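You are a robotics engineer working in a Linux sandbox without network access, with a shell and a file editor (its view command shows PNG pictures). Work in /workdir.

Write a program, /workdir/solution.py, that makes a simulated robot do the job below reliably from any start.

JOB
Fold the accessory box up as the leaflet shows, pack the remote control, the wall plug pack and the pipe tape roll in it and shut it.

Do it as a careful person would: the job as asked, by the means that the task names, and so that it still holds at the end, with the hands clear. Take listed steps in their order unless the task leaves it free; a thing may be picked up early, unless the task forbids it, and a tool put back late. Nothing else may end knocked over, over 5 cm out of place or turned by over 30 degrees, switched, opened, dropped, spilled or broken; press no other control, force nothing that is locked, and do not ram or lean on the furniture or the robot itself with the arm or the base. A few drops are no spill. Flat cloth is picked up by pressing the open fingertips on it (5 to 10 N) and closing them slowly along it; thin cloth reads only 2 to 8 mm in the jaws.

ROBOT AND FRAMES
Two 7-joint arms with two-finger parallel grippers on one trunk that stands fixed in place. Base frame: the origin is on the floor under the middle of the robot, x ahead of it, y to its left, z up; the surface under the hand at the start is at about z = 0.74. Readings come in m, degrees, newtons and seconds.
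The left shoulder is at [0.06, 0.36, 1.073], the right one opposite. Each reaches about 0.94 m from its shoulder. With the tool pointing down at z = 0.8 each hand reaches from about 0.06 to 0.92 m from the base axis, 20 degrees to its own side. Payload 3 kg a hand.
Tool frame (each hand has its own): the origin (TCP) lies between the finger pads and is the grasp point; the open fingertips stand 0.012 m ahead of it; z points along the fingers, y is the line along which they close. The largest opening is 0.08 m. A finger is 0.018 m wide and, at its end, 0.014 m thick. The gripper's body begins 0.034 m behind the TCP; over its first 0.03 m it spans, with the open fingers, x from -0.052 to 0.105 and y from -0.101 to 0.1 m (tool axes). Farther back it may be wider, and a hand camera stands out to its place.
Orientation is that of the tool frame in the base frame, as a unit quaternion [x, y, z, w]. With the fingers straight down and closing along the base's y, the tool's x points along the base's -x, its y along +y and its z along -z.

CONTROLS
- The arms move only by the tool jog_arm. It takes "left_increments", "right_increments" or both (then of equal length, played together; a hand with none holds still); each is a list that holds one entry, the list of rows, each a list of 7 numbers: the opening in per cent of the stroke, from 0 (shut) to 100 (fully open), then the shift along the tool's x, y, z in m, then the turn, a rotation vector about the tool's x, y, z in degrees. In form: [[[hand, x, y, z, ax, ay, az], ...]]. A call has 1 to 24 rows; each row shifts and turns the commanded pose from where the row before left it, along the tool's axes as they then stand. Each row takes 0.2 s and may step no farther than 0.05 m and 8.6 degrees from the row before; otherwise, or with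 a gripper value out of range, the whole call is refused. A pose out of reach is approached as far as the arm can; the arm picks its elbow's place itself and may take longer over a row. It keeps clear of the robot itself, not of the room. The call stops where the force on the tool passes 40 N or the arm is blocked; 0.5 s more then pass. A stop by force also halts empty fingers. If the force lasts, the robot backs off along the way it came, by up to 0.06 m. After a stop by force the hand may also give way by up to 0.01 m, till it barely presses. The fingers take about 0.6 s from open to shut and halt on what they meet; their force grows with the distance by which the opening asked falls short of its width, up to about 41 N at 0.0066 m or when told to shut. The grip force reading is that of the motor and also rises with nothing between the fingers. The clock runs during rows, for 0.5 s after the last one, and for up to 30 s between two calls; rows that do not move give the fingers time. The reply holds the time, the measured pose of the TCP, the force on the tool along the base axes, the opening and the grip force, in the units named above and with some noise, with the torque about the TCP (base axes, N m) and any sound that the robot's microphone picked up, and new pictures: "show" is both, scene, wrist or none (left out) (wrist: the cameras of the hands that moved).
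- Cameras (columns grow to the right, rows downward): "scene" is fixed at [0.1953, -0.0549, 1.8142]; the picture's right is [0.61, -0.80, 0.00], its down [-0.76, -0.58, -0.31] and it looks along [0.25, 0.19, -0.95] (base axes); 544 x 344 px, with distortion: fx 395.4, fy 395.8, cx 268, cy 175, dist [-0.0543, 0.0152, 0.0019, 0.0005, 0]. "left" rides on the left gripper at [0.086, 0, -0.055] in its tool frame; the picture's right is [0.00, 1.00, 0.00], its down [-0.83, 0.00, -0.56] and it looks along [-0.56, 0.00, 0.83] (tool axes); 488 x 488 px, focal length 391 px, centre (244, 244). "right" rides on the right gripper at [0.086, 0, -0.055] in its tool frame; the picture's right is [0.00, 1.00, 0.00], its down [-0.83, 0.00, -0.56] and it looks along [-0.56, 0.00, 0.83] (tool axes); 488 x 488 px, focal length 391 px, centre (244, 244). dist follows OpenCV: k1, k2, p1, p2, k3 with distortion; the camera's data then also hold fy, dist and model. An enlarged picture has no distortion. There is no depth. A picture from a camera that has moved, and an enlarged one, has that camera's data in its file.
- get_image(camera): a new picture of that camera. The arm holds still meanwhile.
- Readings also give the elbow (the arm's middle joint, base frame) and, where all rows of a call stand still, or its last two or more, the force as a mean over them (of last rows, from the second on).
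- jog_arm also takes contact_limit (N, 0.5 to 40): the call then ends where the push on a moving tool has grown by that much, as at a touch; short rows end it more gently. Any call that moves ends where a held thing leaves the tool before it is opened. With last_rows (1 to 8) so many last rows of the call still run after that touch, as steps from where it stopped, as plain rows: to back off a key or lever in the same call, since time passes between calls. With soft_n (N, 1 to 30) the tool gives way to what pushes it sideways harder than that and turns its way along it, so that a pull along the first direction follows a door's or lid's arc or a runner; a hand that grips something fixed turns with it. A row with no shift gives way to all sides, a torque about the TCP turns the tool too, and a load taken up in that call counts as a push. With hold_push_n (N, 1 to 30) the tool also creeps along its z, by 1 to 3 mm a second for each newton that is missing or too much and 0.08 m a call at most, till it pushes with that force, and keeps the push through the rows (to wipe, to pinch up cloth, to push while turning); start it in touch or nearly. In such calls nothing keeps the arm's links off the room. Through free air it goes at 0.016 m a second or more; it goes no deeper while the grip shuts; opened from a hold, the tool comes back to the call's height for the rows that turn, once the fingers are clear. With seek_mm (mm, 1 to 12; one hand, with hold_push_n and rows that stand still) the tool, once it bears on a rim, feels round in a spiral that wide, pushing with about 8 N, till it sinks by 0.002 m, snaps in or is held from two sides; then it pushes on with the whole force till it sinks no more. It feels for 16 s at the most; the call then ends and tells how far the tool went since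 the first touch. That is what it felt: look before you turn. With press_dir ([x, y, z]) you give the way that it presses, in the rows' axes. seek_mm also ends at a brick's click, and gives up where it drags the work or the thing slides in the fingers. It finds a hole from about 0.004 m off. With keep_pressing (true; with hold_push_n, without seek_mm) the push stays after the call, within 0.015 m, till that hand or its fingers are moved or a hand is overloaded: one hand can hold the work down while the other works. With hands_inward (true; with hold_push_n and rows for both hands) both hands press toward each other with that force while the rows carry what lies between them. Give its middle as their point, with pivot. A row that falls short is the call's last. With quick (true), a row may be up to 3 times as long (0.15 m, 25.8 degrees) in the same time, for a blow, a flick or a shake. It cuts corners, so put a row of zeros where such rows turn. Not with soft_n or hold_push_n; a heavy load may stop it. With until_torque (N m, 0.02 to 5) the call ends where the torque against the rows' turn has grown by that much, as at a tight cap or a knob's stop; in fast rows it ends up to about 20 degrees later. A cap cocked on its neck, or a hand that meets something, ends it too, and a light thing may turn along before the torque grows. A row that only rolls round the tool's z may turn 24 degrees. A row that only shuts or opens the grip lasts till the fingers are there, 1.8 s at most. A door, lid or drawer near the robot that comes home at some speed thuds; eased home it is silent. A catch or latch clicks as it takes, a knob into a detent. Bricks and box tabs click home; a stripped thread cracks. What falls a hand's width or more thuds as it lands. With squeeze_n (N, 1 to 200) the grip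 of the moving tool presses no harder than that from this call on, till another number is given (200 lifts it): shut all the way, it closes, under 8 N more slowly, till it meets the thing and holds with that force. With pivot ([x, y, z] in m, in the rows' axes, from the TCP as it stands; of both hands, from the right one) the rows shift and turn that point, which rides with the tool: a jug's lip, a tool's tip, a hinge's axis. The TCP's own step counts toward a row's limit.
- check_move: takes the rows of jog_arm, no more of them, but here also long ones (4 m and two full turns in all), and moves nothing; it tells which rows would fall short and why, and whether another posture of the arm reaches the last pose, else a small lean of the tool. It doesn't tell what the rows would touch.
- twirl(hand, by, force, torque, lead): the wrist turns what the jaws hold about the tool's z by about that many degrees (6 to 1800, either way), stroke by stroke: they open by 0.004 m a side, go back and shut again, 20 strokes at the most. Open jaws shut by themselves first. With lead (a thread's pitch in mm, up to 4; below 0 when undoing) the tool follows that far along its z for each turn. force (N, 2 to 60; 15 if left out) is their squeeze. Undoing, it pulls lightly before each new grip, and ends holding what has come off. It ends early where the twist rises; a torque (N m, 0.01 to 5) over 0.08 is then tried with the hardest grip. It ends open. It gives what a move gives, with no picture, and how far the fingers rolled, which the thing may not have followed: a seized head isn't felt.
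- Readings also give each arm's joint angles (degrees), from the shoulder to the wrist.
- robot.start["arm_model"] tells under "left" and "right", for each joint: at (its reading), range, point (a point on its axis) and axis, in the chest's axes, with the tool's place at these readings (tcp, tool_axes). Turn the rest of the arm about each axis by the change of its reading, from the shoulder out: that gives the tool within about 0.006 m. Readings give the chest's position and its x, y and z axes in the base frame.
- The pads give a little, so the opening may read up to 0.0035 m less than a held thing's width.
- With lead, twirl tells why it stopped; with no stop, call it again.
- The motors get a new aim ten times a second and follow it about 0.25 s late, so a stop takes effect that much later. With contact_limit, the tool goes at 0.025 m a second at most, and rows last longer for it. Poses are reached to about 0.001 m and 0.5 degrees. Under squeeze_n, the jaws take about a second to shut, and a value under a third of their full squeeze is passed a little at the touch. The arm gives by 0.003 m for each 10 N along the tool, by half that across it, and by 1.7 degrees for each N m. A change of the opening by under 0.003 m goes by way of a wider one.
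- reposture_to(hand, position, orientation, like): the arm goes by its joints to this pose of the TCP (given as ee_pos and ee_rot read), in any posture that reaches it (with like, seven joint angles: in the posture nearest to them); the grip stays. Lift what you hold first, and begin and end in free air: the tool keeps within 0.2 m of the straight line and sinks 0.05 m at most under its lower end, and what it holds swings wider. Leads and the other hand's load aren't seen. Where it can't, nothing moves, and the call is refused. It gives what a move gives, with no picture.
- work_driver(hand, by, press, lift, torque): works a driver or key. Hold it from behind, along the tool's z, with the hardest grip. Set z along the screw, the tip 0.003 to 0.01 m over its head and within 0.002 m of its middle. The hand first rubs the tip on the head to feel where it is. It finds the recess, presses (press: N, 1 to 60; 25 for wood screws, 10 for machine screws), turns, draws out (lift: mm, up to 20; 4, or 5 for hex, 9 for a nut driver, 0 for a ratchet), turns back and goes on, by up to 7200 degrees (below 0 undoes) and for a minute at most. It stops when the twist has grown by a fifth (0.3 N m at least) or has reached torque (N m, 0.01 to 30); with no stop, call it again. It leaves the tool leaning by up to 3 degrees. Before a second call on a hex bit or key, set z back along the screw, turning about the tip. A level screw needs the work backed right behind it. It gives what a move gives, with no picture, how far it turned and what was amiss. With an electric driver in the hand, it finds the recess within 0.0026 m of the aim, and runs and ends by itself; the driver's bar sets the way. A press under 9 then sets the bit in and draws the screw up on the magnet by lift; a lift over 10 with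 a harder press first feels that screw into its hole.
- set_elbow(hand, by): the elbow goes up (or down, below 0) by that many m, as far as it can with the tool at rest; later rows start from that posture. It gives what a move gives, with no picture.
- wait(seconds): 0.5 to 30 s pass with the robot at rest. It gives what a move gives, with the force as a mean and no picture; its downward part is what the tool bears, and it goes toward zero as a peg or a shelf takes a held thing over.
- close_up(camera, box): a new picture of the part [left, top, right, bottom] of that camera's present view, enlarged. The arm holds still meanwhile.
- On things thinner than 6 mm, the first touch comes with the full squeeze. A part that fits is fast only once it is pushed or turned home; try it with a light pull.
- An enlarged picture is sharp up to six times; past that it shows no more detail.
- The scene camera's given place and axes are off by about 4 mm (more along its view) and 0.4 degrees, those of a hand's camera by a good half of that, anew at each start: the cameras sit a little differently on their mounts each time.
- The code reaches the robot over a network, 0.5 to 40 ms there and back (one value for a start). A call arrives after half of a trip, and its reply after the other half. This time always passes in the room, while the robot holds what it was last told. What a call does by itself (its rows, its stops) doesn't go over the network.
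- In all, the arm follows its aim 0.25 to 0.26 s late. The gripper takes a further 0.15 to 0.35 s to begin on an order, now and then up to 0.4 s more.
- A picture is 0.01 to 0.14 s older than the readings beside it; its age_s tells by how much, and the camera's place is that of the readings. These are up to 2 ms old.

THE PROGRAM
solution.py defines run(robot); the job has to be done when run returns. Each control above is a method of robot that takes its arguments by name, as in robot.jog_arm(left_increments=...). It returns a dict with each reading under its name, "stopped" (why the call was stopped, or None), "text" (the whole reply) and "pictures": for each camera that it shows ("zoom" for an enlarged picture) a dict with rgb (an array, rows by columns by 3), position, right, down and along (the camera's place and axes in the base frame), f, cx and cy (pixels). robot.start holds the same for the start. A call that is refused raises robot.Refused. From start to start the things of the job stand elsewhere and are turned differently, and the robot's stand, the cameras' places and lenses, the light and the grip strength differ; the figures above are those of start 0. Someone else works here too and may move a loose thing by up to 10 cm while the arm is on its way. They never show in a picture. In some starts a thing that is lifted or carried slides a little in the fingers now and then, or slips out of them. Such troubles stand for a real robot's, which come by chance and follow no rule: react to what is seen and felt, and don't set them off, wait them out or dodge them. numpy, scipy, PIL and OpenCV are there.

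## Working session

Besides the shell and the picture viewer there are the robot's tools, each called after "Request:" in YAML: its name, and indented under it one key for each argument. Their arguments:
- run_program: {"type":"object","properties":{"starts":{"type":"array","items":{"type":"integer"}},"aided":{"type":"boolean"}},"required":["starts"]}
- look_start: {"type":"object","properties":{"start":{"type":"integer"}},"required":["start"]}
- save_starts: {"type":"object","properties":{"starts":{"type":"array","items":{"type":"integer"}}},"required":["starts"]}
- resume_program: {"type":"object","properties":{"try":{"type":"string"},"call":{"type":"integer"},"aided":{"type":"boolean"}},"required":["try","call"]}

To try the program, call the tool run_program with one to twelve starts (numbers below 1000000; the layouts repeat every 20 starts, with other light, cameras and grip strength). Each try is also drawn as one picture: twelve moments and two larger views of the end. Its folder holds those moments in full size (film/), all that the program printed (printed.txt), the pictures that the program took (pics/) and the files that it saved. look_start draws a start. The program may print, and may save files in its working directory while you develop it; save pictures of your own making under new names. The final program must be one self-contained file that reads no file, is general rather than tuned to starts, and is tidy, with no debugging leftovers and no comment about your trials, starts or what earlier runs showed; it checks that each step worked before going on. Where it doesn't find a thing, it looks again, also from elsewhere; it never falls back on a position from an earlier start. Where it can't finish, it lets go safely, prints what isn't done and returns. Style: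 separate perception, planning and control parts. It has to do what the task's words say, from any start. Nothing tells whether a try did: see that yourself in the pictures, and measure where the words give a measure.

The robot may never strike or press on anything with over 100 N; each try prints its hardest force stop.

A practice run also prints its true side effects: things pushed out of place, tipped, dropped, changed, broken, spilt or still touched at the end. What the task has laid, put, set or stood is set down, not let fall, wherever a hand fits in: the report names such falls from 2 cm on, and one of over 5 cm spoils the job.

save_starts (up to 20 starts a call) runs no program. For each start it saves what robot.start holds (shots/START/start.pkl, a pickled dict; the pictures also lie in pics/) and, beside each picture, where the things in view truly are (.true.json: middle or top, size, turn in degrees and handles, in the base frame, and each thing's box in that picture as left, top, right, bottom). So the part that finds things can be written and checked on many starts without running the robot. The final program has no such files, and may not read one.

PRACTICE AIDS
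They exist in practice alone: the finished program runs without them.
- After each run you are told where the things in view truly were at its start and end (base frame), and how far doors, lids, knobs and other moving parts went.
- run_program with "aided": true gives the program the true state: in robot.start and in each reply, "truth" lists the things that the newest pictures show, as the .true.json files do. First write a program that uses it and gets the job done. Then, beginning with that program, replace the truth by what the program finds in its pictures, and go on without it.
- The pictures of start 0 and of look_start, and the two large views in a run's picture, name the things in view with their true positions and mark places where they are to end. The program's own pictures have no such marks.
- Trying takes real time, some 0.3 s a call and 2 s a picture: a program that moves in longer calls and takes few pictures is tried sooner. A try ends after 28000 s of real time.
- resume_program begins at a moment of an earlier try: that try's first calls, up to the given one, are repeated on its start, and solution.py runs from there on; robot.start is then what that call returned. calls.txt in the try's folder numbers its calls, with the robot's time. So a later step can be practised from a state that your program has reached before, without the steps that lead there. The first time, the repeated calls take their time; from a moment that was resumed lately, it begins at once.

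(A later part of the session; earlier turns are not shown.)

```bash
cd /workdir/dev; cat src/30_plan.py
```

```text
# ======================================================================================================
# Planning
# ======================================================================================================

HOLD_AT, HOLD_INSIDE_WING = 70.0, 48.0      # how far from the middle a hand holds the front wall
LIFT_AT = 30.0
LID_UP, LID_WIDE = 85.0, 35.0               # slopes of the lid
OPEN_CREASE = vec(66.9, 0, 63.3)            # the lid's crease while the back wall leans out
SHUT_CREASE = vec(61.5, 0, 63.5)
LEAST_EAR = 72.0
LOCKED_SIDE = {'outer wall': 90, 'wall top': 80, 'inner wall': 99, 'front ear': 90, 'back ear': 90}

# Joint angles near which each kind of work begins; the two arms are mirror images.
PINNING_POSTURE = (15, 20, 10, 120, 40, 60, 90)
HOLDING_POSTURE = (5, -10, 25, 160, 23, 28, -80)
NEAR_POSTURE = (22, -13, 8, 162, 4, 30, 26)
SIDEWAYS_POSTURE = (-31, 33, 39, 126, 24, 27, -115)
RAISING_POSTURE = (-22, -8, 30, 160, 58, 38, -133)

Packing = namedtuple('Packing', 'bite spin lean tip')
PACKING = {REMOTE: Packing(9, 90, -8, (0, 0, 29)),
           PLUGS: Packing(11, 0, 0, (-20, -28, 24)),
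           TAPE: Packing(10, 0, 0, (-20, 39, 28))}


def upright_posture(spin):
    return [20, 15, 10, 135, -5, 30, 40 - spin]


def attitude(side, spin=0.0, out=0.0, away=0.0, swing=0.0):
    """Tool axes of a hand that points down with its camera toward the robot, then is turned.

    spin rolls the camera toward the hand's own side, out leans the wrist to that side, away leans it away
    from the robot, and swing turns the leaning hand about the vertical in the same sense as spin.
    """
    return (turn('z', -side * swing) @ turn('y', away) @ turn('x', -side * out) @ turn('z', -side * spin)
            @ np.diag([-1.0, 1.0, -1.0]))


def moved(aim, u=0.0, v=0.0, w=0.0):
    return aim._replace(tip=np.asarray(aim.tip, float) + (u, v, w))


def lookout(side):
    """A hand high beside the box, its camera facing the box."""
    return Aim((10, side * 230, 320), attitude(side, spin=90), FULL_OPENING)


def overview(side, v=240.0):
    """A hand high over the near edge of the table, its camera facing ahead."""
    return Aim((-90, side * v, 370), attitude(side, away=8), FULL_OPENING)


def work_place(blank, far_limit):
    """Where the box is folded: ahead of the chest, and within the depth of table that the blank covers."""
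    near_limit = blank.to_world(BLANK_CORNERS)[:, 0].min()
    return Frame((max(np.clip(far_limit - 0.215, 0.44, 0.46), near_limit + 0.075), 0, blank.origin[2]))


def swinging_place(place, far_limit):
    """Where the back wall is folded: as near the work place as the lid, which still lies flat, allows."""
    return Frame((min(place.origin[0], far_limit - 0.315), *place.origin[1:]))


# -- front and back wall -------------------------------------------------------------------------------

def facing_side(blank):
    """The hand toward which the front wall faces."""
    return LEFT if blank.to_world((-400, 0, 0))[1] > 0 else RIGHT


def front_edge(angle):
    """The lower corner of the front wall's free edge."""
    return vec(-HALF_DEPTH - WALL * cos(angle) - sin(angle), 0, MID_CARD + WALL * sin(angle) - cos(angle))


def at_front_edge(side, w):
    return Aim(vec(-138, side * LIFT_AT, w), attitude(side, away=2), 0)


def pinning_base(side, w):
    """A shut hand that leans out of the way of the one that lifts the front wall."""
    return Aim(vec(48, -side * LIFT_AT, w), attitude(side, spin=-90, out=40, swing=45), 0)


def pinning_back(side, u, v, w):
    return Aim(vec(u, side * v, w), attitude(side, spin=180, away=20, out=12), 0)


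def over_front_wall(side, u, v, w, opening=None):
    return Aim(vec(u, side * v, w), attitude(side, spin=90, out=5), opening)


def before_front_wall(side, angle):
    """A shut hand that pushes the front wall up."""
    if angle <= 75:
        return Aim((-HALF_DEPTH - WALL * cos(angle) - 10.5, side * LIFT_AT, WALL * sin(angle) - 14),
                   attitude(side, away=2))
    tip = (-HALF_DEPTH - 48 * cos(angle) - 10.5, side * (LIFT_AT + np.interp(angle, (95, 120), (0, 12))),
           MID_CARD + 48 * sin(angle) + np.interp(angle, (75, 110), (0, 4)))
    return Aim(tip, attitude(side, out=np.interp(angle, (75, 110), (0, 14)), away=np.interp(angle, (75, 120), (0, -8))))


def holding(side, at, lean=0.0, crease=vec(-HALF_DEPTH, 0, MID_CARD)):
    """A hand that has the front wall in its jaws, the wall leaning away from the robot."""
    out = 7 if at > (HOLD_AT + HOLD_INSIDE_WING) / 2 else 2
    return Aim(crease + 28 * heading(90 - lean) + (0, side * at, 0), attitude(side, spin=90, out=out, away=lean))


def swung(side, at, angle, short=0.0, drawn=0.0):
    """The holding hand has swung the base up about the back wall's crease, which was drawn nearer."""
    crease = vec(HALF_DEPTH - drawn, 0, MID_CARD) + (2 * HALF_DEPTH - short) * heading(180 - angle)
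    return holding(side, at, np.interp(angle, (90, 120, 130), (0, 30, 35)), crease)


def tipped_back(point, pitch):
    """Where a point of the box is when the box is tipped back about the back wall's crease."""
    pivot = vec(HALF_DEPTH, 0, MID_CARD)
    return pivot + turn('y', pitch) @ (point - pivot)


def tipping(side, at, pitch):
    return holding(side, at, pitch, tipped_back(vec(-HALF_DEPTH, 0, MID_CARD), pitch))


# -- ears and wings ------------------------------------------------------------------------------------

def peg(side, place, axes):
    """An open hand that has the tip of its inner finger at the place."""
    return Aim(np.asarray(place, float) + side * 47 * axes[:, 1], axes, FULL_OPENING)


def at_front_ear(side, angle):
    off = 9 * abs(cos(angle)) + 7 * abs(sin(angle)) + MID_CARD
    return peg(side, (-HALF_DEPTH + 40 * sin(angle) - off * cos(angle),
                      side * (EAR_CREASE + 40 * cos(angle) + off * sin(angle)), 36), attitude(side))


def at_back_ear(side, angle, slope):
    """An open hand that folds an ear of the back wall, which stands at the slope."""
    def blend(*values):
        return np.interp(angle, (-20, 10, 45, 75, 105, 135), values)
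    axes = attitude(side, spin=blend(97, 78, 50, 22, 0, -3), out=blend(31, 28, 24, 19, 5, 0),
                    away=blend(0, -5, -11, -10, -10, -5))
    radius, off = blend(42, 40, 41, 44, 44, 41), blend(14, 15, 15, 13, 12, 11)
    place = (vec(HALF_DEPTH, side * (EAR_CREASE + radius * cos(angle) + off * sin(angle)), 0)
             + blend(35, 32, 31, 32, 32, 35) * heading(slope)
             + (radius * sin(angle) - off * cos(angle)) * heading(slope + 90))
    return peg(side, place, axes)


def wing_pitch(angle):
    """How far the box is tipped back while a wing is folded, so that the hand need not lean."""
    return np.interp(angle, (45, 105, 135), (0, 10, 12))


def at_wing(side, angle):
    """An open hand that folds a wing, touching it low so that the lid itself hardly bends."""
    def blend(*values):
        return np.interp(angle, (-20, 10, 45, 75, 105, 135, 165, 180), values)
    axes = attitude(side, spin=blend(97, 70, 45, 24, 2, -4, -6, -6), out=blend(33, 28, 24, 20, 11, 2, 0, 0),
                    away=blend(2, 0, -2, -6, -9, -8, -8, -6))
    slope = LID_UP - wing_pitch(angle) + blend(0, 3, 3, 0, -3, -9, -15, -21)
    radius, off = 42, blend(24, 22, 17, 17, 16, 15, 12, 12)
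    place = (tipped_back(OPEN_CREASE, wing_pitch(angle)) + 57 * heading(slope)
             + (radius * sin(angle) - off * cos(angle)) * heading(slope + 90)
             + (0, side * (WING_CREASE + radius * cos(angle) + off * sin(angle)), 0))
    return peg(side, place, axes)


# -- side walls ----------------------------------------------------------------------------------------

def beside_box(side, u, v, w):
    return Aim((u, side * v, w), attitude(side, spin=90, out=28), 0)


def under_side_flap(side, angle, reach=132.5):
    """A shut hand that bears the side flap's edge without sliding along it."""
    def blend(*values):
        return np.interp(angle, (45, 60, 72, 85), values)
    tip = (blend(-47, -40, -20, 0), side * (HALF_WIDTH + reach * cos(angle) + blend(2, -2, 9, 22.5)),
           MID_CARD + reach * sin(angle) - blend(13.5, 23, 33, 34))
    return Aim(tip, attitude(side, spin=blend(90, 90, 48, 0), out=blend(28, 28, 22, 15)), 0)


def behind_wing(side, slope, v=126.0):
    """A shut hand that pushes back wall and lid forward by a wing that is still flat."""
    return beside_box(side, HALF_DEPTH + 138 * cos(slope) + 28, v, 138 * sin(slope))


def straddling(side, v, w, opening, lean):
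    """A hand astride a side wall, the lower edge of its inner pad at v and w."""
    axes = attitude(side, out=lean)
    return Aim(vec(0, side * v, w) + side * opening / 2 * axes[:, 1], axes, opening)


def astride_side_wall(side, w, opening=None):
    return Aim(vec(0, side * EAR_CREASE, w), attitude(side), opening)


# -- lid -----------------------------------------------------------------------------------------------

def on_tuck(side, lid, tuck, reach=24.0):
    """A hand that has the tuck flap between its jaws; lid and tuck are their slopes."""
    tip = OPEN_CREASE + LID * heading(lid) + reach * heading(tuck) + (0, side * 45, 0)
    return Aim(tip, attitude(side, spin=90, out=15, away=90 - tuck))


def hooking(side, edge, opening):
    """An open hand, its jaws along u, that has the lower edge of its far pad at the given place."""
    return Aim(edge + (-opening / 2, side * 35, 0), attitude(side, spin=90, out=15), opening)


def behind_tuck(side, slope, opening=50.0):
    """The far finger leads the lid to the slope by the outside of the tuck flap."""
    tuck = slope + np.interp(slope, (40, 88), (56, 64))
    crease = OPEN_CREASE - (np.interp(slope, (40, 65), (0, 4)), 0, 0)
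    lever = np.interp(slope, (88, 115), (24, 28))
    rolled = 14 * max(0.0, sin(tuck - 180))
    return hooking(side, crease + LID * heading(slope) + lever * heading(tuck) + (3 + rolled) * heading(tuck - 90), opening)


def claw(side, gape, lean=40.0):
    """An open hand with one finger on the lid, which gapes by that angle, and one behind the back wall."""
    slope = 180 - gape
    behind = np.interp(gape, (24, 34, 45), (2, 1.5, 11))
    reach = min(80.0, (FULL_OPENING * cos(lean) - behind) / cos(min(gape, 60)))
    near = SHUT_CREASE + reach * heading(slope) + (MID_CARD + 14 * max(0.0, sin(gape - lean))) * heading(slope - 90)
    return Aim(near + FULL_OPENING / 2 * heading(-lean) + (0, side * 35, 0),
               attitude(side, spin=90, out=10, away=lean), FULL_OPENING)


def before_tuck(side, gape, bend, off=0.0):
    """A shut hand that bends the tuck flap from outside while the claw backs the box."""
    slope = 180 - gape + bend
    axes = attitude(side, out=15, away=-13)
    touch = (SHUT_CREASE + (6, side * 15, 0) + LID * heading(180 - gape) + 34 * heading(slope)
             + (MID_CARD + off) * heading(slope - 90))
    return Aim(touch + 9 * axes[:, 0] - side * 14 * axes[:, 1], axes, 0)


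# -- accessories ---------------------------------------------------------------------------------------

Grasp = namedtuple('Grasp', 'side spin lean width')


def grasp_axes(grasp):
    """Leaning about the line along which the jaws close keeps their pads upright."""
    return attitude(grasp.side, grasp.spin) @ turn('y', grasp.lean)


def over_item(grasp, w, opening=None):
    return Aim(vec(0, 0, w), grasp_axes(grasp), opening)


def grip_height(name):
    return ITEMS[name].height - PACKING[name].bite


def packing_ways(side, name):
    """The aims that bring an accessory over the box, down to its place, and the hand out again."""
    packing = PACKING[name]
    u, v, w = packing.tip
    ways = ([(-30, side * 200, 100), (u - 15, 0.8 * v, 100)],
            [(u, 0.8 * v, 80), (u, 0.8 * v, 48), (u, v, 42), (u, v, w)],
            [(u, v, 45), (u - 5, 0.8 * v, 90), (-30, side * 200, 130)])
    return [[Aim(tip, attitude(side, packing.spin, away=packing.lean)) for tip in way] for way in ways]


def footprint(name, spot):
    """Points round an accessory that lies at the spot."""
    item = ITEMS[name]
    return spot.to_world([(u * item.width / 2, v * item.length / 2, 0) for u in (-1, 0, 1) for v in (-1, 0, 1)])


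def in_the_way(name, spot, blank, place, far_limit):
    """Whether an accessory lies where the blank or the hands will pass."""
    points, between = footprint(name, spot), swinging_place(place, far_limit)
    for share in np.linspace(0, 1, 12):
        frame = Frame(blank.origin + share * (between.origin - blank.origin), (1 - share) * blank.yaw)
        u, v, _ = frame.to_local(points).T
        if np.any((u > -110) & (u < 85) & (abs(v) < 252) | (u < 315) & (abs(v) < 165)):
            return True
    u, v, _ = place.to_local(points).T
    return bool(np.any((u > -110) & (u < 130) & (abs(v) < 275) | (u < 300) & (abs(v) < 175)))


def parking_spot(spot, others, place):
    """The nearest free spot far out on the accessory's own side of the table."""
    side = LEFT if spot.origin[1] > 0 else RIGHT
    spots = [Frame(place.to_world((u, side * v, 0)), spot.yaw) for u in range(30, 220, 20) for v in (400, 440, 480)]
    return min(spots, key=lambda free: free.distance(spot)
               + sum(10 * max(0.0, 150 - free.distance(other)) for other in others))


def grasps(name, spot, for_packing):
    """The grasps that suit an accessory, the preferred ones first."""
    item, side = ITEMS[name], LEFT if spot.origin[1] > 0 else RIGHT

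    def spin(yaw, middle):
        return middle + wrap(side * (90 - yaw) - middle, 180)
    if name == TAPE:
        ways = [(0, item.width)]
    else:
        ways = [(spin(spot.yaw, 0.85 * PACKING[name].spin), item.width)]
    if name == PLUGS and not for_packing:
        ways.insert(0, (spin(spot.yaw + 90, 0), item.length))
    return [Grasp(side, way, lean, width) for lean in ((0,) if for_packing else (0, -15, 15, -30, 30))
            for way, width in ways]


def crowding(grasp, spot, shoulder, far_limit):
    """By how many mm a grasp brings the wrist too near its shoulder or the hand beyond the free table."""
    axes = grasp_axes(grasp)
    wrist = spot.origin - 0.22 * axes[:, 2]
    cramped = 0.325 - np.linalg.norm((wrist - shoulder)[:2])
    body = spot.origin[0] - 0.046 * axes[0, 2] + 0.1 * abs(axes[0, 1]) + 0.02 * abs(axes[0, 0])
    return 1000 * max(0.0, cramped, body - far_limit - 0.02)
```

```bash
cd /workdir/dev; cat src/40_control.py; cat src/20_truth.py; cat src/90_dev.py
```

```text
# ======================================================================================================
# Control
# ======================================================================================================

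ROW_TIME = 0.2
ROWS_PER_CALL = 24
YIELD = 0.45            # mm that a hand gives for each newton
FAST, STEADY, SLOW, CREEP = 220.0, 80.0, 25.0, 4.5


class Stopped(Failed):
    """A move ended before its last pose."""


class Slipped(Stopped):
    """A move ended because the jaws lost what they had."""


def solve_joints(model, chest, pose, seed):
    """Joint angles near the seed at which an arm has its tool at the pose; all in degrees."""
    points, axes = np.array(model['point']) + chest, np.array(model['axis'])
    low, high = (np.array(model['range']) + (3, -3)).T
    joints = np.array(seed, float)
    for _ in range(100):
        rotation, offset, lines = np.eye(3), np.zeros(3), []
        for point, axis, angle in zip(points, axes, joints - model['at']):
            lines.append((rotation @ point + offset, rotation @ axis))
            step = Rotation.from_rotvec(axis * angle, degrees=True).as_matrix()
            rotation, offset = rotation @ step, offset + rotation @ (point - step @ point)
        tcp = rotation @ (model['tcp'] + chest) + offset
        askew = Rotation.from_matrix(pose.axes @ (rotation @ np.transpose(model['tool_axes'])).T).as_rotvec()
        error = np.r_[pose.position - tcp, 0.3 * askew]
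        if np.linalg.norm(error) < 3e-4:
            break
        jacobian = np.array([np.r_[np.cross(axis, tcp - point), 0.3 * axis] for point, axis in lines]).T
        change = np.degrees(jacobian.T @ np.linalg.solve(jacobian @ jacobian.T + 1e-4 * np.eye(6), error))
        joints = np.clip(joints + change * min(1.0, 17.0 / np.abs(change).max()), low, high)
    return joints


class Arms:
    """Moves both hands through aims that are given in a frame, and keeps the newest readings."""

    def __init__(self, robot):
        self.robot = robot
        self.reply = robot.start
        self.models = robot.start['arm_model']
        self.chest = np.array(robot.start['chest position'])
        self.command = {side: self.measured(side) for side in HAND}
        self.trail = {side: [] for side in HAND}
        self.clicked = False

    def measured(self, side):
        name = HAND[side]
        return Pose(np.array(self.reply[name + '_ee_pos']),
                    Rotation.from_quat(self.reply[name + '_ee_rot']).as_matrix(), self.width(side))

    def width(self, side):
        return 1000 * self.reply[HAND[side] + '_gripper_width']

    def force(self, side, frame):
        """The force on the tool along the frame's axes."""
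        return np.array(self.reply[HAND[side] + '_ft_force']) @ frame.axes

    def tip(self, side, frame):
        return frame.aim(self.measured(side)).tip

    def aim(self, side, frame):
        return frame.aim(self.command[side])

    def shoulder(self, side):
        return self.chest + self.models[HAND[side]]['point'][1]

    def slack(self, frame, side, aims, seed):
        """How many degrees the elbow could still bend at the tightest of the aims."""
        model = self.models[HAND[side]]
        return model['range'][3][1] - max(solve_joints(model, self.chest, frame.pose(aim), seed)[3] for aim in aims)

    def move(self, frame, paths, speed=FAST, turn_rate=42.0, **options):
        """Plays the paths (an aim or a list of aims for each side) together; speed is in mm/s."""
        paths = {side: [frame.pose(aim) for aim in ([path] if isinstance(path, Aim) else path)]
                 for side, path in paths.items()}
        track = self._interpolate(paths, speed * ROW_TIME / 1000, turn_rate * ROW_TIME)
        for first in range(0, len(track), ROWS_PER_CALL):
            rows = {side: [] for side in paths}
            for poses in track[first:first + ROWS_PER_CALL]:
                for side, pose in poses.items():
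                    rows[side].append(self._row(self.command[side], pose))
                    self.trail[side].append(pose)
                    self.command[side] = pose
            self._take(self.robot.jog_arm(**{HAND[side] + '_increments': [rows[side]] for side in rows}, **options))
            self._check([side for side in paths if np.any(np.abs(np.array(rows[side])[:, 1:]) > 1e-9)])

    def insist(self, frame, side, path, speed=FAST, **options):
        """A move of jaws that work on springy card, which may come and go between them."""
        for _ in range(3):
            try:
                return self.move(frame, {side: path}, speed, **options)
            except Slipped:
                path = path if isinstance(path, Aim) else path[-1]
        return self.move(frame, {side: path}, speed, **options)

    def touch(self, frame, side, path, speed, limit):
        """Moves till the hand meets something, and tells whether it did."""
        try:
            self.move(frame, {side: path}, speed, contact_limit=limit)
        except Slipped:
            raise
        except Stopped:
            if not self.reply['stopped']:
                raise
            return True
        return False

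    def shift(self, frame, side, by, speed=SLOW):
        self.insist(frame, side, moved(self.aim(side, frame), *by), speed)

    def settle(self, frame, side, tip, speed=SLOW):
        """Takes out what a free hand's fingertips are off the given place."""
        self.shift(frame, side, np.asarray(tip, float) - self.tip(side, frame), speed)

    def bear(self, frame, side, wanted, within=2.5, speed=10.0, until_click=False):
        """Shifts a hand that is in touch till the force on it is the wanted one."""
        for _ in range(6):
            missing = np.asarray(wanted, float) - self.force(side, frame)
            if np.linalg.norm(missing) < within or until_click and self.clicked:
                return True
            self.shift(frame, side, np.clip(-0.9 * YIELD * missing, -8, 8), speed)
        return False

    def unload(self, frame, side, rise, speed=15.0):
        """Lets a hand give way to the force on it and rise a little."""
        self.shift(frame, side, self.force(side, frame) * YIELD + (0, 0, rise), speed)

    def jaws(self, side, opening, rows=3):
        self.insist(ROOM, side, [self.aim(side, ROOM)._replace(opening=opening)] * rows)

    def reposture(self, frame, side, aim, seed):
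        pose = frame.pose(aim)
        like = solve_joints(self.models[HAND[side]], self.chest, pose, seed)
        self._take(self.robot.reposture_to(hand=HAND[side], position=pose.position.tolist(), like=like.tolist(),
                                           orientation=Rotation.from_matrix(pose.axes).as_quat().tolist()))
        self.command[side] = pose._replace(opening=self.command[side].opening)
        self.trail[side] = [self.command[side]]
        self._check([side])

    def back_out(self, side, height):
        """Takes a hand back along the way it came, till its fingertips are above the height."""
        here, trail = self.measured(side), self.trail[side]
        if not trail:
            return
        gaps = [np.linalg.norm(pose.position - here.position) for pose in trail]
        last = max(index for index, gap in enumerate(gaps) if gap < min(gaps) + 0.003)
        way = []
        for pose in trail[last::-1]:
            way.append(ROOM.aim(pose)._replace(opening=None))
            if way[-1].tip[2] > 1000 * height:
                break
        self.insist(ROOM, side, way, STEADY)

    def rest(self, seconds=0.5):
        self._take(self.robot.wait(seconds=seconds))

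    def pictures(self):
        """The reply that holds a picture of each camera, taken with both hands at rest."""
        self.move(ROOM, {side: [self.aim(side, ROOM)] * 2 for side in HAND}, show='both')
        return self.reply

    def _take(self, reply):
        self.reply = reply
        self.clicked = self.clicked or 'click' in reply['text']

    def _check(self, sides):
        """Raises Stopped where the call was stopped or a hand is farther off than its load explains."""
        if self.reply['stopped']:
            for side in HAND:
                self.command[side] = self.measured(side)._replace(opening=self.command[side].opening)
            raise (Slipped if 'left the tool' in self.reply['stopped'] else Stopped)(self.reply['stopped'])
        for side in sides:
            now, command = self.measured(side), self.command[side]
            load = np.linalg.norm(self.reply[HAND[side] + '_ft_force'])
            off = 1000 * np.linalg.norm(now.position - command.position)
            askew = np.degrees(Rotation.from_matrix(now.axes.T @ command.axes).magnitude())
            if off > 4.0 + 0.7 * load or askew > 4.0:
                self.command[side] = now._replace(opening=command.opening)
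                raise Stopped(f'the {HAND[side]} hand fell short by {off:.0f} mm and {askew:.0f} degrees')

    def _interpolate(self, paths, stride, swing):
        last = {side: self.command[side] for side in paths}
        track = []
        for index in range(max(map(len, paths.values()))):
            goals = {side: path[min(index, len(path) - 1)] for side, path in paths.items()}
            turns = {side: Rotation.from_matrix(last[side].axes.T @ goal.axes).as_rotvec()
                     for side, goal in goals.items()}
            length = max(max(np.linalg.norm(goal.position - last[side].position) / stride,
                             np.degrees(np.linalg.norm(turns[side])) / swing) for side, goal in goals.items())
            count = max(1, int(np.ceil(length - 1e-6)))
            for share in np.arange(1, count + 1) / count:
                track.append({side: Pose(last[side].position + share * (goal.position - last[side].position),
                                         last[side].axes @ Rotation.from_rotvec(share * turns[side]).as_matrix(),
                                         last[side].opening if goal.opening is None else goal.opening)
                              for side, goal in goals.items()})
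            last = track[-1]
        return track

    @staticmethod
    def _row(before, after):
        shift = before.axes.T @ (after.position - before.position)
        swing = Rotation.from_matrix(before.axes.T @ after.axes).as_rotvec(degrees=True)
        return [float(np.clip(100 * after.opening / FULL_OPENING, 0, 100)), *shift.tolist(), *swing.tolist()]


def dev_truth(reply):
    t = reply.get('truth') or []
    if isinstance(t, dict):
        t = t.get('things', t)
    return {x['name'].replace('accessory box ', '').replace('tuck flap', 'tuck').replace('lid wing', 'wing'): x for x in t}


def dev_box(T, table=0.74):
    b = T['accessory box']
    yaw = b['yaw'] + 90
    for name, extra in (('left outer wall', 0), ('right outer wall', 180), ('back wall', 90), ('front wall', -90)):
        if name in T:
            yaw = np.degrees(np.arctan2(T[name]['axis'][1], T[name]['axis'][0])) + extra
            break
    return Frame([*b['centre'][:2], table], wrap(yaw))


class Eyes:
    """DEV stub: answers from the aided truth."""

    def find_blank(self, reply, table):
        return dev_box(dev_truth(reply), table)

    def calibrate(self, replies, box, folds, free_height):
        return dev_box(dev_truth(replies[-1]), box.origin[2])

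    def fit_box(self, reply, box, folds, free):
        T = dev_truth(reply)
        return dev_box(T, box.origin[2]), {**folds, **{k: T[k]['now'] for k in free if k in T}}

    def find_item(self, replies, name, box, folds, near=None):
        for reply in replies[::-1]:
            t = dev_truth(reply).get(name)
            if t:
                return Frame([*t['centre'][:2], box.origin[2]], t['yaw'] if 'roll' not in name else 90)
        raise Failed(f'the {name} is not seen')




# ---- DEV: logging and dumps (not part of the final file) ----
import sys, pickle, traceback
DEV = {'job': None, 'n': 0, 'last': None, 'every': True}
_init, _take, _pictures, _withdraw, _run = Job.__init__, Arms._take, Arms.pictures, Job.withdraw, run


def dev_where():
    f, out = sys._getframe(), []
    while f:
        if isinstance(f.f_locals.get('self'), Job) and f.f_code.co_name not in ('go', 'jump', 'attempt', 'lift', 'sweep', 'dev_withdraw'):
            out.append(f'{f.f_code.co_name}:{f.f_lineno - f.f_code.co_firstlineno}')
        f = f.f_back
    return out


def dev_init(self, robot):
    _init(self, robot)
    DEV['job'] = self


def dev_take(self, reply):
    before = {s: self.measured(s) for s in HAND}
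    _take(self, reply)
    job, T, where = DEV['job'], dev_truth(reply), dev_where()
    DEV['n'] += 1
    text = f"{DEV['n']:3d} {reply['time']:5.1f} {'<'.join(where[:2])}"
    frame = job.box
    short = lambda k: ''.join(w[0] for w in k.split())
    state = {}
    if 'accessory box' in T:
        b = T['accessory box']
        state['box'] = str(np.round(frame.to_local(b['centre'])).astype(int).tolist()).replace(' ', '') + f"y{wrap(dev_box(T).yaw - frame.yaw):.0f}" + (f"t{b['tilt']}" if b['tilt'] else '')
    for k, v in sorted(T.items()):
        if 'now' in v:
            state[short(k)] = f"={round(v['now'])}"
        elif k in ITEMS:
            state[short(k)] = str(np.round((frame if np.abs(frame.to_local(v['centre'])).max() < 150 else ROOM).to_local(v['centre'])).astype(int).tolist()).replace(' ', '') + f"y{v['yaw']:.0f}" + (f"t{v['tilt']}" if v.get('tilt') else '')
    last = DEV['last'] = DEV['last'] or {}
    text += ' ' + ' '.join(k + v for k, v in state.items() if last.get(k, '=0') != v)
    last.update(state)
    for s in HAND:
        now = self.measured(s)
        if np.linalg.norm(now.position - before[s].position) > 0.0004 or abs(now.opening - before[s].opening) > 1 or np.linalg.norm(self.force(s, frame)) > 4:
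            text += f" | {HAND[s][0]} {np.round(self.tip(s, frame), 1).tolist()} F{np.round(self.force(s, frame)).astype(int).tolist()} o{self.width(s):.1f}".replace(', ', ',')
            text += ' q' + ','.join(f'{x:.0f}' for x in reply[HAND[s] + '_joint angles'])
    if 'heard' in reply['text']:
        text += ' HEARD' + reply['text'].split('heard')[1][:60].split('\n')[0]
    if reply['stopped']:
        text += ' STOPPED ' + reply['stopped'][:90]
    if DEV['every']:
        print(text)


def dev_pictures(self):
    reply = _pictures(self)
    job = DEV['job']
    if type(self.robot).__name__ != 'Fake':
        pickle.dump({'reply': {k: v for k, v in reply.items()}, 'where': dev_where(), 'box': (job.box.origin, job.box.yaw), 'folds': dict(job.folds),
                     'holder': job.holder, 'models': self.models, 'spots': {k: (v.origin, v.yaw) for k, v in job.spots.items()}},
                    open(f"look_{DEV['n']:03d}.pkl", 'wb'))
    return reply


def dev_withdraw(self):
    print('!!! RETRY', repr(sys.exc_info()[1]))
    _withdraw(self)


def run(robot):
    if type(robot).__name__ == 'Fake':
        type(robot).tag = property(lambda s: ([w.split(':')[0] for w in dev_where() if w.split(':')[0] not in ('pin',)] or [''])[0])
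    try:
        _run(robot)
    except Exception as e:
        print('!!! ENDED', repr(e), [f'{x.name}:{x.lineno}' for x in traceback.extract_tb(e.__traceback__)][-6:])
        if type(robot).__name__ != 'Fake':
            DEV['job'].arms.pictures()


Job.__init__, Arms._take, Arms.pictures, Job.withdraw = dev_init, dev_take, dev_pictures, dev_withdraw
```

```bash
cd /workdir/dev; cat src/50_fold.py
```

```text
# ======================================================================================================
# The job
# ======================================================================================================

class Job:
    """The steps of the job, with what is known of the box and the accessories."""

    def __init__(self, robot):
        self.arms = Arms(robot)
        self.eyes = Eyes()
        self.box = TABLE
        self.folds = dict.fromkeys(PANELS, 0.0)
        self.spots = {}
        self.far_limit = 0.0
        self.place = None
        self.felt_table = False
        self.holder, self.hold_at = None, HOLD_AT
        self.carrier = None

    # -- helpers ---------------------------------------------------------------------------------------

    def go(self, paths, speed=FAST, **options):
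        self.arms.move(self.box, paths, speed, **options)

    def jump(self, side, aim, posture):
        self.arms.reposture(self.box, side, aim, posture)

    def attempt(self, step, *args, tries=3):
        """Runs a step; where it fails, the hands back out and it is run again."""
        for _ in range(tries - 1):
            try:
                return step(*args)
            except Failed:
                self.withdraw()
        return step(*args)

    def withdraw(self):
        """Frees each hand but the one that holds the box, which sets the box down."""
        for side in HAND:
            if side != self.holder:
                if self.arms.width(side) > self.arms.command[side].opening + 1:
                    self.arms.jaws(side, self.arms.width(side) + 20)
                self.arms.back_out(side, self.box.origin[2] + 0.12)
        if self.holder:
            self.arms.insist(self.box, self.holder, self.tipping(0), SLOW)

    def freer_side(self, preferred, aims, posture):
        """The preferred hand, unless the aims lie too near its shoulder."""
        return max((preferred, -preferred), key=lambda side: min(8.0, self.arms.slack(self.box, side, aims(side), posture)))

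    def require(self, panel, least):
        if self.folds[panel] < least:
            raise Failed(f'the {panel} stands at {self.folds[panel]:.0f} degrees')

    # -- looking ---------------------------------------------------------------------------------------

    def go_to_lookout(self, side):
        self.arms.reposture(Frame((self.box.origin + TABLE.origin) / 2), side, lookout(side), upright_posture(90))
        self.arms.jaws(side, FULL_OPENING, rows=1)

    def survey(self):
        """Finds the blank and the accessories from two places for each hand."""
        for side in HAND:
            self.arms.reposture(TABLE, side, overview(side), upright_posture(0))
        self.arms.move(TABLE, {side: overview(side) for side in HAND})
        wide = self.arms.pictures()
        self.box = self.eyes.find_blank(wide, self.box.origin[2])
        for side in HAND:
            self.go_to_lookout(side)
        near = self.arms.pictures()
        self.box = self.eyes.calibrate([wide, near], self.box, self.folds, not self.felt_table)
        self.far_limit = max(self.far_limit, self.box.to_world(BLANK_CORNERS)[:, 0].max())
        self.place = work_place(self.box, self.far_limit)
        for name in ITEMS:
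            self.spots[name] = self.eyes.find_item([wide, near], name, self.box, self.folds)

    def look(self, expected=()):
        """Measures where the box is and how the panels stand whose angles are expected."""
        self.folds.update(expected)
        seen, self.folds = self.eyes.fit_box(self.arms.pictures(), self.box, self.folds, list(expected))
        if self.holder:
            aside = self.box.to_local(seen.origin)[1]
            self.box = self.box.shifted(v=aside)
            self.hold_at -= self.holder * aside
        else:
            self.box = seen

    # -- front wall ------------------------------------------------------------------------------------

    def fold_front_wall(self):
        self.survey()
        for name in ITEMS:
            if in_the_way(name, self.spots[name], self.box, self.place, self.far_limit):
                self.move_aside(name)
        planned = self.box
        side = self.freer_side(facing_side(self.box), lambda hand: [at_front_edge(hand, 30), before_front_wall(hand, 120)],
                               NEAR_POSTURE)
        self.jump(-side, moved(pinning_base(-side, 200), -8, -side * 180), PINNING_POSTURE)
        self.jump(side, moved(at_front_edge(side, 100), u=48), NEAR_POSTURE)
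        self.go({side: moved(at_front_edge(side, 60), u=38), -side: pinning_base(-side, 60)})
        self.look({'front wall': self.folds['front wall']})
        if self.box.distance(planned) > 15:
            raise Failed('the blank was moved')
        if not self.felt_table:
            self.feel_table(side)
        self.pry_front_wall(side)
        self.push_front_wall(side)
        for hand in HAND:
            self.go_to_lookout(hand)
        self.look({'front wall': 67})
        self.require('front wall', 56)

    def feel_table(self, side):
        over = moved(at_front_edge(side, 9), u=53)
        self.go({side: over}, STEADY)
        if not self.arms.touch(self.box, side, moved(over, w=-12), CREEP, 3):
            raise Failed('no card is felt under the hand')
        self.box = self.box.shifted(w=self.arms.tip(side, self.box)[2] - CARD - FINGER_CORNER)
        self.place = Frame((*self.place.origin[:2], self.box.origin[2]))
        self.felt_table = True
        self.go({side: moved(over, w=10)}, STEADY)

    def pin(self, side, force):
        """Sets fingertips that hover 3 mm over the card down on it and loads them."""
        self.arms.shift(self.box, side, (0, 0, -4.5), CREEP)
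        if not self.arms.bear(self.box, side, force):
            raise Failed(f'the {HAND[side]} hand finds no hold on the card')

    def pry_front_wall(self, side, push=17.0):
        """A finger presses on the wall's cut edge and lifts it by friction, while the other hand pins the base."""
        arms = self.arms
        self.go({side: [at_front_edge(side, 30), at_front_edge(side, 5)], -side: pinning_base(-side, 12)}, STEADY)
        arms.settle(self.box, side, (-136, side * LIFT_AT, 2.0), 10)
        arms.settle(self.box, side, (-130.5, side * LIFT_AT, 1.0), CREEP)
        self.pin(-side, (7, 0, 25))
        for _ in range(8):
            felt = -arms.force(side, self.box)[0]
            if felt > push - 1:
                break
            arms.shift(self.box, side, (np.clip((push - felt) * YIELD, 0.3, 2 if felt < 3 else 4), 0, 0),
                       2 if felt < 3 else 5)
        self.box = self.box.shifted(u=arms.tip(side, self.box)[0] + HALF_DEPTH + WALL + HALF_FINGER)
        angles = (0, 8, 14, 20, 28, 37, 46, 54)
        for reached, angle in zip(angles, angles[1:]):
            inward = heading(-reached)
            missing = push + arms.force(side, self.box) @ inward
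            arms.shift(self.box, side, front_edge(angle) - front_edge(reached) + inward * np.clip(0.4 * missing, -2, 2), 10)
            if -arms.force(side, self.box)[0] < 1.5:
                raise Failed('the front wall slipped off the finger')
        self.go({side: [at_front_edge(side, 50), at_front_edge(side, 10)]}, 50)

    def push_front_wall(self, side):
        self.go({side: [before_front_wall(side, angle) for angle in steps(20, 120, 5)]}, 35)
        self.arms.rest(3.5)
        self.go({side: [before_front_wall(side, 100), moved(at_front_edge(side, 50), u=26)]}, 50)
        self.arms.unload(self.box, -side, 3)
        self.go({side: moved(at_front_edge(side, 95), u=33), -side: moved(pinning_base(-side, 160), 12, -side * 150)})

    # -- holding the box -------------------------------------------------------------------------------

    def tipping(self, pitch):
        return tipping(self.holder, self.hold_at, pitch)

    def check_hold(self, side, part):
        if not 1.2 < self.arms.width(side) < 4.5:
            raise Failed(f'the {HAND[side]} hand does not have the {part} in its jaws')

    def grip_leaning_wall(self):
        """Takes hold of the front wall, which still leans out, and sets it upright."""
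        side = self.freer_side(facing_side(self.box), lambda hand: [over_front_wall(hand, -80, HOLD_AT, 110)], HOLDING_POSTURE)
        angle = self.folds['front wall']
        gap = CARD + 34 * abs(cos(angle))
        upright = holding(side, HOLD_AT)

        def astride(share, opening):
            return moved(upright, u=-45 * cos(angle) * share)._replace(opening=opening)
        self.jump(side, moved(astride(1, None), w=100), HOLDING_POSTURE)
        self.go({side: moved(astride(1, gap + 30), w=60)}, STEADY)
        self.go({side: astride(1, None)}, STEADY)
        self.arms.jaws(side, gap + 3, rows=2)
        self.arms.insist(self.box, side, [astride(share, gap * share) for share in (0.75, 0.5, 0.25, 0, 0, 0)])
        self.check_hold(side, 'front wall')
        self.holder, self.hold_at = side, HOLD_AT
        self.folds['front wall'] = 89

    def take_front_wall(self, side):
        """The hand takes the upright front wall, over from the other hand where that has it."""
        at = HOLD_INSIDE_WING if self.folds[f'{HAND[side]} wing'] > 45 else HOLD_AT
        self.jump(side, over_front_wall(side, -95, 170, 150), HOLDING_POSTURE)
        self.go({side: [over_front_wall(side, -95, at, 110, 36), over_front_wall(side, -HALF_DEPTH, at, 85), holding(side, at)]})
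        self.arms.jaws(side, 0, rows=5)
        self.check_hold(side, 'front wall')
        if self.holder:
            self.leave_front_wall()
        self.holder, self.hold_at = side, at

    def leave_front_wall(self):
        side, self.holder = self.holder, None
        self.arms.jaws(side, 36)
        self.go({side: [over_front_wall(side, -HALF_DEPTH, self.hold_at, 73), over_front_wall(side, -100, self.hold_at, 85),
                        over_front_wall(side, -100, 170, 130)]})

    def drag(self, goal):
        """Slides the box over the table by its front wall."""
        self.box = goal
        self.go({self.holder: self.tipping(0)}, STEADY, turn_rate=20)

    # -- back wall -------------------------------------------------------------------------------------

    def fold_back_wall(self):
        """The other hand pins the back wall while the base is swung up and over about its crease."""
        arms, side, at = self.arms, self.holder, self.hold_at
        self.drag(swinging_place(self.place, self.far_limit))
        self.jump(-side, pinning_back(-side, 150, 160, 200), upright_posture(180))
        self.go({-side: pinning_back(-side, 114, 80, 60)})
        self.go({-side: pinning_back(-side, 114, 80, 11.5)}, STEADY)
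        self.pin(-side, (0, 0, 16))
        self.go({side: [swung(side, at, angle, np.interp(angle, (70, 100), (0, 5))) for angle in steps(0, 100, 5)]}, 60)
        arms.unload(self.box, -side, 3)
        self.go({-side: [pinning_back(-side, *tip) for tip in ((150, 80, 40), (185, 200, 130), (170, 330, 210))]})
        self.go({side: [swung(side, at, angle, np.interp(angle, (112, 128), (5, 1))) for angle in steps(100, 128, 4)]}, 50)
        reached = 128
        while reached < 152 and np.linalg.norm(arms.force(side, self.box)) < 22:
            self.go({side: [swung(side, at, reached + 4), swung(side, at, reached + 8)]}, 30)
            reached += 8
        arms.rest(6)
        self.go({side: [swung(side, at, angle, 0, np.interp(angle, (100, 135), (25, 0))) for angle in steps(reached, 0, 6)]}, STEADY)
        self.drag(self.place)
        self.go_to_lookout(-side)
        self.look({'back wall': 68})
        self.require('back wall', 55)

    # -- ears ------------------------------------------------------------------------------------------

    def fold_ears(self, side):
        front, back = f'{HAND[side]} front ear', f'{HAND[side]} back ear'
        if self.folds[front] < LEAST_EAR:
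            self.fold_front_ear(side)
        if self.folds[back] < LEAST_EAR:
            self.fold_back_ear(side)
        self.go_to_lookout(side)
        self.look({front: 91, back: 88, 'back wall': self.folds['back wall']})
        self.require(front, LEAST_EAR)
        self.require(back, LEAST_EAR)

    def fold_front_ear(self, side, final=163.0):
        self.jump(side, moved(at_front_ear(side, -12), w=114), NEAR_POSTURE)
        self.go({side: [moved(at_front_ear(side, -12), w=74), at_front_ear(side, -12)]})
        self.go({side: [at_front_ear(side, angle) for angle in steps(-12, final, 10)]}, 50)
        self.arms.rest(3.5)
        self.go({side: [at_front_ear(side, angle) for angle in steps(final, 70, 20)] + [moved(at_front_ear(side, 70), w=64)]}, STEADY)

    def fold_back_ear(self, side, final=160.0, pitch=8.0):
        slope = self.folds['back wall'] - pitch
        self.jump(side, moved(at_back_ear(side, -20, slope), v=side * 90, w=45), SIDEWAYS_POSTURE)
        self.go({side: at_back_ear(side, -20, slope), -side: self.tipping(pitch)})
        self.go({side: [at_back_ear(side, angle, slope) for angle in steps(-20, final, 8)]}, 50)
        self.arms.rest(3.5)
        self.go({side: [at_back_ear(side, 110, slope), peg(side, (12, side * 128, 50), attitude(side, away=-5)),
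                        peg(side, (0, side * 180, 120), attitude(side))]}, STEADY)
        self.go({-side: self.tipping(0)}, STEADY)

    # -- side walls ------------------------------------------------------------------------------------

    def fold_side_wall(self, side):
        self.raise_side_flap(side)
        self.roll_inner_wall(side)
        self.press_tabs_home(side)
        self.arms.jaws(side, 26)
        self.go({side: [astride_side_wall(side, 90), moved(astride_side_wall(side, 140), v=side * 70)]})
        self.go({-side: self.tipping(0)}, 20)
        self.folds.update({f'{HAND[side]} {part}': angle for part, angle in LOCKED_SIDE.items()})
        self.go_to_lookout(side)
        self.look({'back wall': 85, 'lid': 0})
        self.require('back wall', 78)

    def raise_side_flap(self, side):
        """The box is tipped so that a finger gets under the flap, and is set down on that finger."""
        def lift(last):
            self.go({side: [under_side_flap(side, angle) for angle in steps(17.5, last, 4)]}, 60)
        beside = beside_box(side, -47, 256, 30)
        self.jump(side, beside_box(side, -47, 270, 130), RAISING_POSTURE)
        self.go({side: beside, -side: [self.tipping(pitch) for pitch in steps(0, 40, 8)]}, 2 * STEADY)
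        self.go({side: under_side_flap(side, 17.5)}, STEADY)
        self.go({-side: [self.tipping(pitch) for pitch in steps(40, 0, 8)]}, 60)
        self.go({-side: moved(self.tipping(0), w=-5)}, 10)
        if self.folds['back wall'] < 78:
            lift(60)
            way = [beside_box(side, -47, 265, 70), beside_box(side, 0, 255, 150)]
            self.go({side: [under_side_flap(side, 45), under_side_flap(side, 30), *way,
                            behind_wing(side, 60, 190), behind_wing(side, 60)]})
            self.go({side: [behind_wing(side, slope) for slope in steps(60, 97, 8)]}, STEADY)
            self.go({side: [behind_wing(side, 70), behind_wing(side, 70, 190)]}, STEADY)
            self.go({side: [*way[::-1], beside, under_side_flap(side, 17.5)]})
        lift(85)

    def roll_inner_wall(self, side):
        """One finger stays behind the outer wall while the other leads the inner wall over and down."""
        arms, box = self.arms, self.box
        self.go({side: [straddling(side, 137, 104, opening, 15) for opening in (14, 28, 42, 56)]})
        self.go({side: [straddling(side, v, w, 56, 15) for v, w in ((120, 105), (100, 104), (82, 96), (68, 83))]}, 60)
        self.go({side: [straddling(side, v, w, 56, 15) for v, w in ((60, 68), (56, 56))]}, 40)
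        arms.insist(box, side, [straddling(side, *way) for way in ((59, 45, 50, 12), (66, 35, 42, 8), (76, 28, 31, 4))], 20)
        arms.insist(box, side, [straddling(side, 84, 27, 22, 0)] * 2, 20)

    def press_tabs_home(self, side):
        """The jaws bring the tabs over their slots, then the palm presses the wall's top down till they click."""
        arms, box = self.arms, self.box
        arms.clicked = False
        for _ in range(3):
            arms.insist(box, side, [astride_side_wall(side, 26, opening) for opening in (12, 3, 3, 3, 3)], 20)
            arms.jaws(side, 8)
            arms.shift(box, side, (0, 0, -9), 6)
            for push in (22, 28, 32):
                if not arms.clicked:
                    arms.bear(box, side, (0, 0, push), within=4, speed=6, until_click=True)
                if not arms.clicked:
                    arms.insist(box, side, [moved(arms.aim(side, box), u) for u in (-2.5, 2.5, 0)], 6)
            arms.unload(box, side, 1, 20)
            if arms.clicked:
                return
        raise Failed(f'the tabs of the {HAND[side]} wall did not click')

    # -- wings and lid ---------------------------------------------------------------------------------

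    def fold_wing(self, side):
        def sweep(angles, speed):
            self.go({side: [at_wing(side, angle) for angle in angles],
                     -side: [self.tipping(wing_pitch(angle)) for angle in angles]}, speed)
        wing = f'{HAND[side]} wing'
        self.jump(side, moved(at_wing(side, -20), v=side * 90), SIDEWAYS_POSTURE)
        self.go({side: at_wing(side, -20)})
        sweep(steps(-20, 180, 8), 50)
        self.arms.rest(2)
        sweep(steps(180, 75, 15), STEADY)
        self.go({side: peg(side, (0, side * 190, 160), attitude(side)), -side: self.tipping(0)})
        self.go_to_lookout(side)
        self.look({wing: 95, 'lid': 0})
        self.require(wing, 87)

    def open_lid_wide(self, side, first=LID_UP - 7, last=-8.0):
        """Bends the lid back by its tuck flap, which folds the flap too."""
        def tuck(lid):
            return np.interp(lid, (last, first), (last + 100, first))
        home = self.box
        self.drag(home.shifted(u=-np.clip(300 - 1000 * (self.far_limit - home.origin[0]), 0, 50)))
        above = on_tuck(side, first, first, 85)._replace(opening=FULL_OPENING)
        self.jump(side, moved(above, v=side * 100), HOLDING_POSTURE)
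        self.go({side: [above, on_tuck(side, first, first)]})
        self.arms.jaws(side, 0, rows=6)
        self.check_hold(side, 'tuck flap')
        self.go({side: [on_tuck(side, lid, tuck(lid)) for lid in steps(first, last, 6)]}, 60)
        self.arms.rest(3.5)
        self.go({side: [on_tuck(side, lid, tuck(last)) for lid in steps(last, LID_WIDE, 8)]}, STEADY)
        self.arms.jaws(side, 40)
        above = on_tuck(side, LID_WIDE, tuck(last), 85)
        self.go({side: [above, moved(above, v=side * 150)]})
        self.drag(home)
        self.leave_front_wall()
        for hand in HAND:
            self.go_to_lookout(hand)
        self.look({'lid': -46, 'tuck': 56})
        self.require('tuck', 40)

    # -- accessories -----------------------------------------------------------------------------------

    def best_grasp(self, name, for_packing):
        """The grasp to use, and by how much it is crowded."""
        spot = self.spots[name]
        return min(((grasp, crowding(grasp, spot, self.arms.shoulder(grasp.side), self.far_limit))
                    for grasp in grasps(name, spot, for_packing)), key=lambda choice: choice[1])

    def pick_up(self, name, for_packing):
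        arms = self.arms
        for _ in range(5):
            planned = self.spots[name]
            grasp, _ = self.best_grasp(name, for_packing)
            side, level = grasp.side, Frame(planned.origin)
            arms.reposture(level, side, over_item(grasp, 130), upright_posture(grasp.spin))
            arms.move(level, {side: over_item(grasp, 70, FULL_OPENING)})
            spot = self.spots[name] = self.eyes.find_item([arms.pictures()], name, self.box, self.folds, planned)
            if spot.distance(planned) > 15 or abs(wrap(spot.yaw - planned.yaw, 180)) > 10:
                arms.move(level, {side: over_item(grasp, 130)})
                continue
            level = Frame(spot.origin, wrap(spot.yaw - planned.yaw, 180))
            arms.move(level, {side: over_item(grasp, 34)})
            if not arms.touch(level, side, over_item(grasp, grip_height(name)), SLOW, 6):
                arms.jaws(side, 0, rows=5)
                if abs(arms.width(side) - grasp.width) < 4:
                    self.carrier = side
                    arms.move(level, {side: over_item(grasp, 45)}, STEADY)
                    return grasp, level
                arms.jaws(side, FULL_OPENING)
            arms.move(level, {side: over_item(grasp, 130)})
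        raise Failed(f'the {name} could not be picked up')

    def move_aside(self, name):
        """Lays an accessory down far out on its side of the table."""
        arms = self.arms
        grasp, level = self.pick_up(name, False)
        side = grasp.side
        spot = parking_spot(self.spots[name], [self.spots[other] for other in self.spots if other != name], self.place)
        level = Frame(spot.origin, level.yaw)
        arms.move(level, {side: over_item(grasp, 45)}, 1.5 * STEADY)
        arms.move(level, {side: over_item(grasp, grip_height(name) + 6)}, STEADY)
        arms.touch(level, side, over_item(grasp, grip_height(name) - 1), 6, 3)
        arms.jaws(side, FULL_OPENING)
        self.carrier, self.spots[name] = None, spot
        arms.move(level, {side: over_item(grasp, 130)})

    def pack(self, name):
        arms = self.arms
        if self.best_grasp(name, True)[1] > 0:
            self.move_aside(name)
        grasp, _ = self.pick_up(name, True)
        side = grasp.side
        way_in, way_down, way_out = packing_ways(side, name)
        self.go({side: way_in}, 0.7 * FAST)
        self.go({side: way_down}, 50)
        arms.jaws(side, grasp.width + 5)
        self.carrier = None
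        self.go({side: way_out}, 1.5 * STEADY)
        if name == REMOTE:
            self.shake_down(side)
        self.go_to_lookout(side)
        self.look()
        self.spots.pop(name)

    def shake_down(self, side, pitch=40.0):
        """Tips the box so that the remote control slides to the back wall."""
        self.take_front_wall(side)
        self.go({side: [self.tipping(angle) for angle in (*steps(0, pitch, 8), *steps(pitch, 0, 8))]}, 60)
        self.leave_front_wall()

    # -- shutting --------------------------------------------------------------------------------------

    def bring_lid_forward(self, side, last=142.0):
        """Pushes the wide open lid over by its tuck flap, so that it comes to rest leaning forward."""
        self.take_front_wall(-side)
        start = hooking(side, vec(192, 0, 157), 60)
        self.jump(side, moved(start, v=side * 100, w=60), HOLDING_POSTURE)
        self.go({side: [moved(start, w=60), start]})
        self.go({side: [behind_tuck(side, slope) for slope in steps(33, 80, 5)]}, 50)
        self.leave_front_wall()
        self.go_to_lookout(-side)
        self.go({side: [behind_tuck(side, slope) for slope in steps(80, last, 5)]}, 50)
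        self.arms.rest(3)
        self.go({side: [behind_tuck(side, slope, 70) for slope in steps(last, 100, 6)]
                 + [moved(behind_tuck(side, 100, 70), w=60)]}, STEADY)
        self.go_to_lookout(side)
        self.look({'lid': 18, 'tuck': 56})
        self.require('lid', 5)

    def shut_lid(self, side):
        """One hand draws the lid down and backs the box, the other steers the tuck flap behind the front wall."""
        arms, other = self.arms, -side
        waiting = before_tuck(other, 32, 50)._replace(tip=vec(-85, other * 180, 120))
        self.jump(other, waiting, NEAR_POSTURE)
        self.jump(side, moved(claw(side, 85, 30), w=90), HOLDING_POSTURE)
        self.go({side: claw(side, 85), other: waiting})
        self.go({side: [claw(side, gape) for gape in steps(85, 34, 5)]}, 50)
        self.go({other: [before_tuck(other, 32, 50, 30), before_tuck(other, 32, 50, 8)]}, STEADY)
        self.go({other: [before_tuck(other, 32, bend) for bend in steps(50, 114, 5)]}, 30)
        for gape, bend in ((28, 112), (25, 110), (22, 106)):
            self.go({side: claw(side, gape + 2), other: before_tuck(other, gape, bend)}, 15)
        if sum(arms.force(hand, self.box)[2] for hand in HAND) > 12:
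            raise Failed('the tuck flap landed on the front wall')
        arms.shift(self.box, other, (-25, 0, 10), 40)
        self.go({other: waiting})
        self.go({side: [claw(side, gape, np.interp(gape, (0, 24), (22, 40))) for gape in steps(24, -3, 3)]}, 20)
        arms.rest(4)
        self.go({side: moved(claw(side, 0, 22), w=60)}, STEADY)
        for hand in HAND:
            self.go_to_lookout(hand)
        self.look({'lid': 94, 'tuck': 85, 'back wall': 88, 'front wall': 85})
        self.require('lid', 88)


def run(robot):
    job = Job(robot)
    job.attempt(job.fold_front_wall)
    job.grip_leaning_wall()
    first = -job.holder
    job.fold_back_wall()
    job.take_front_wall(first)
    job.attempt(job.fold_ears, -first)
    job.take_front_wall(-first)
    job.attempt(job.fold_ears, first)
    job.fold_side_wall(first)
    job.take_front_wall(first)
    job.fold_side_wall(-first)
    job.attempt(job.fold_wing, -first)
    job.take_front_wall(-first)
    job.attempt(job.fold_wing, first)
    job.open_lid_wide(first)
    for name in ITEMS:
        job.pack(name)
    job.bring_lid_forward(RIGHT)
    job.shut_lid(RIGHT)
```

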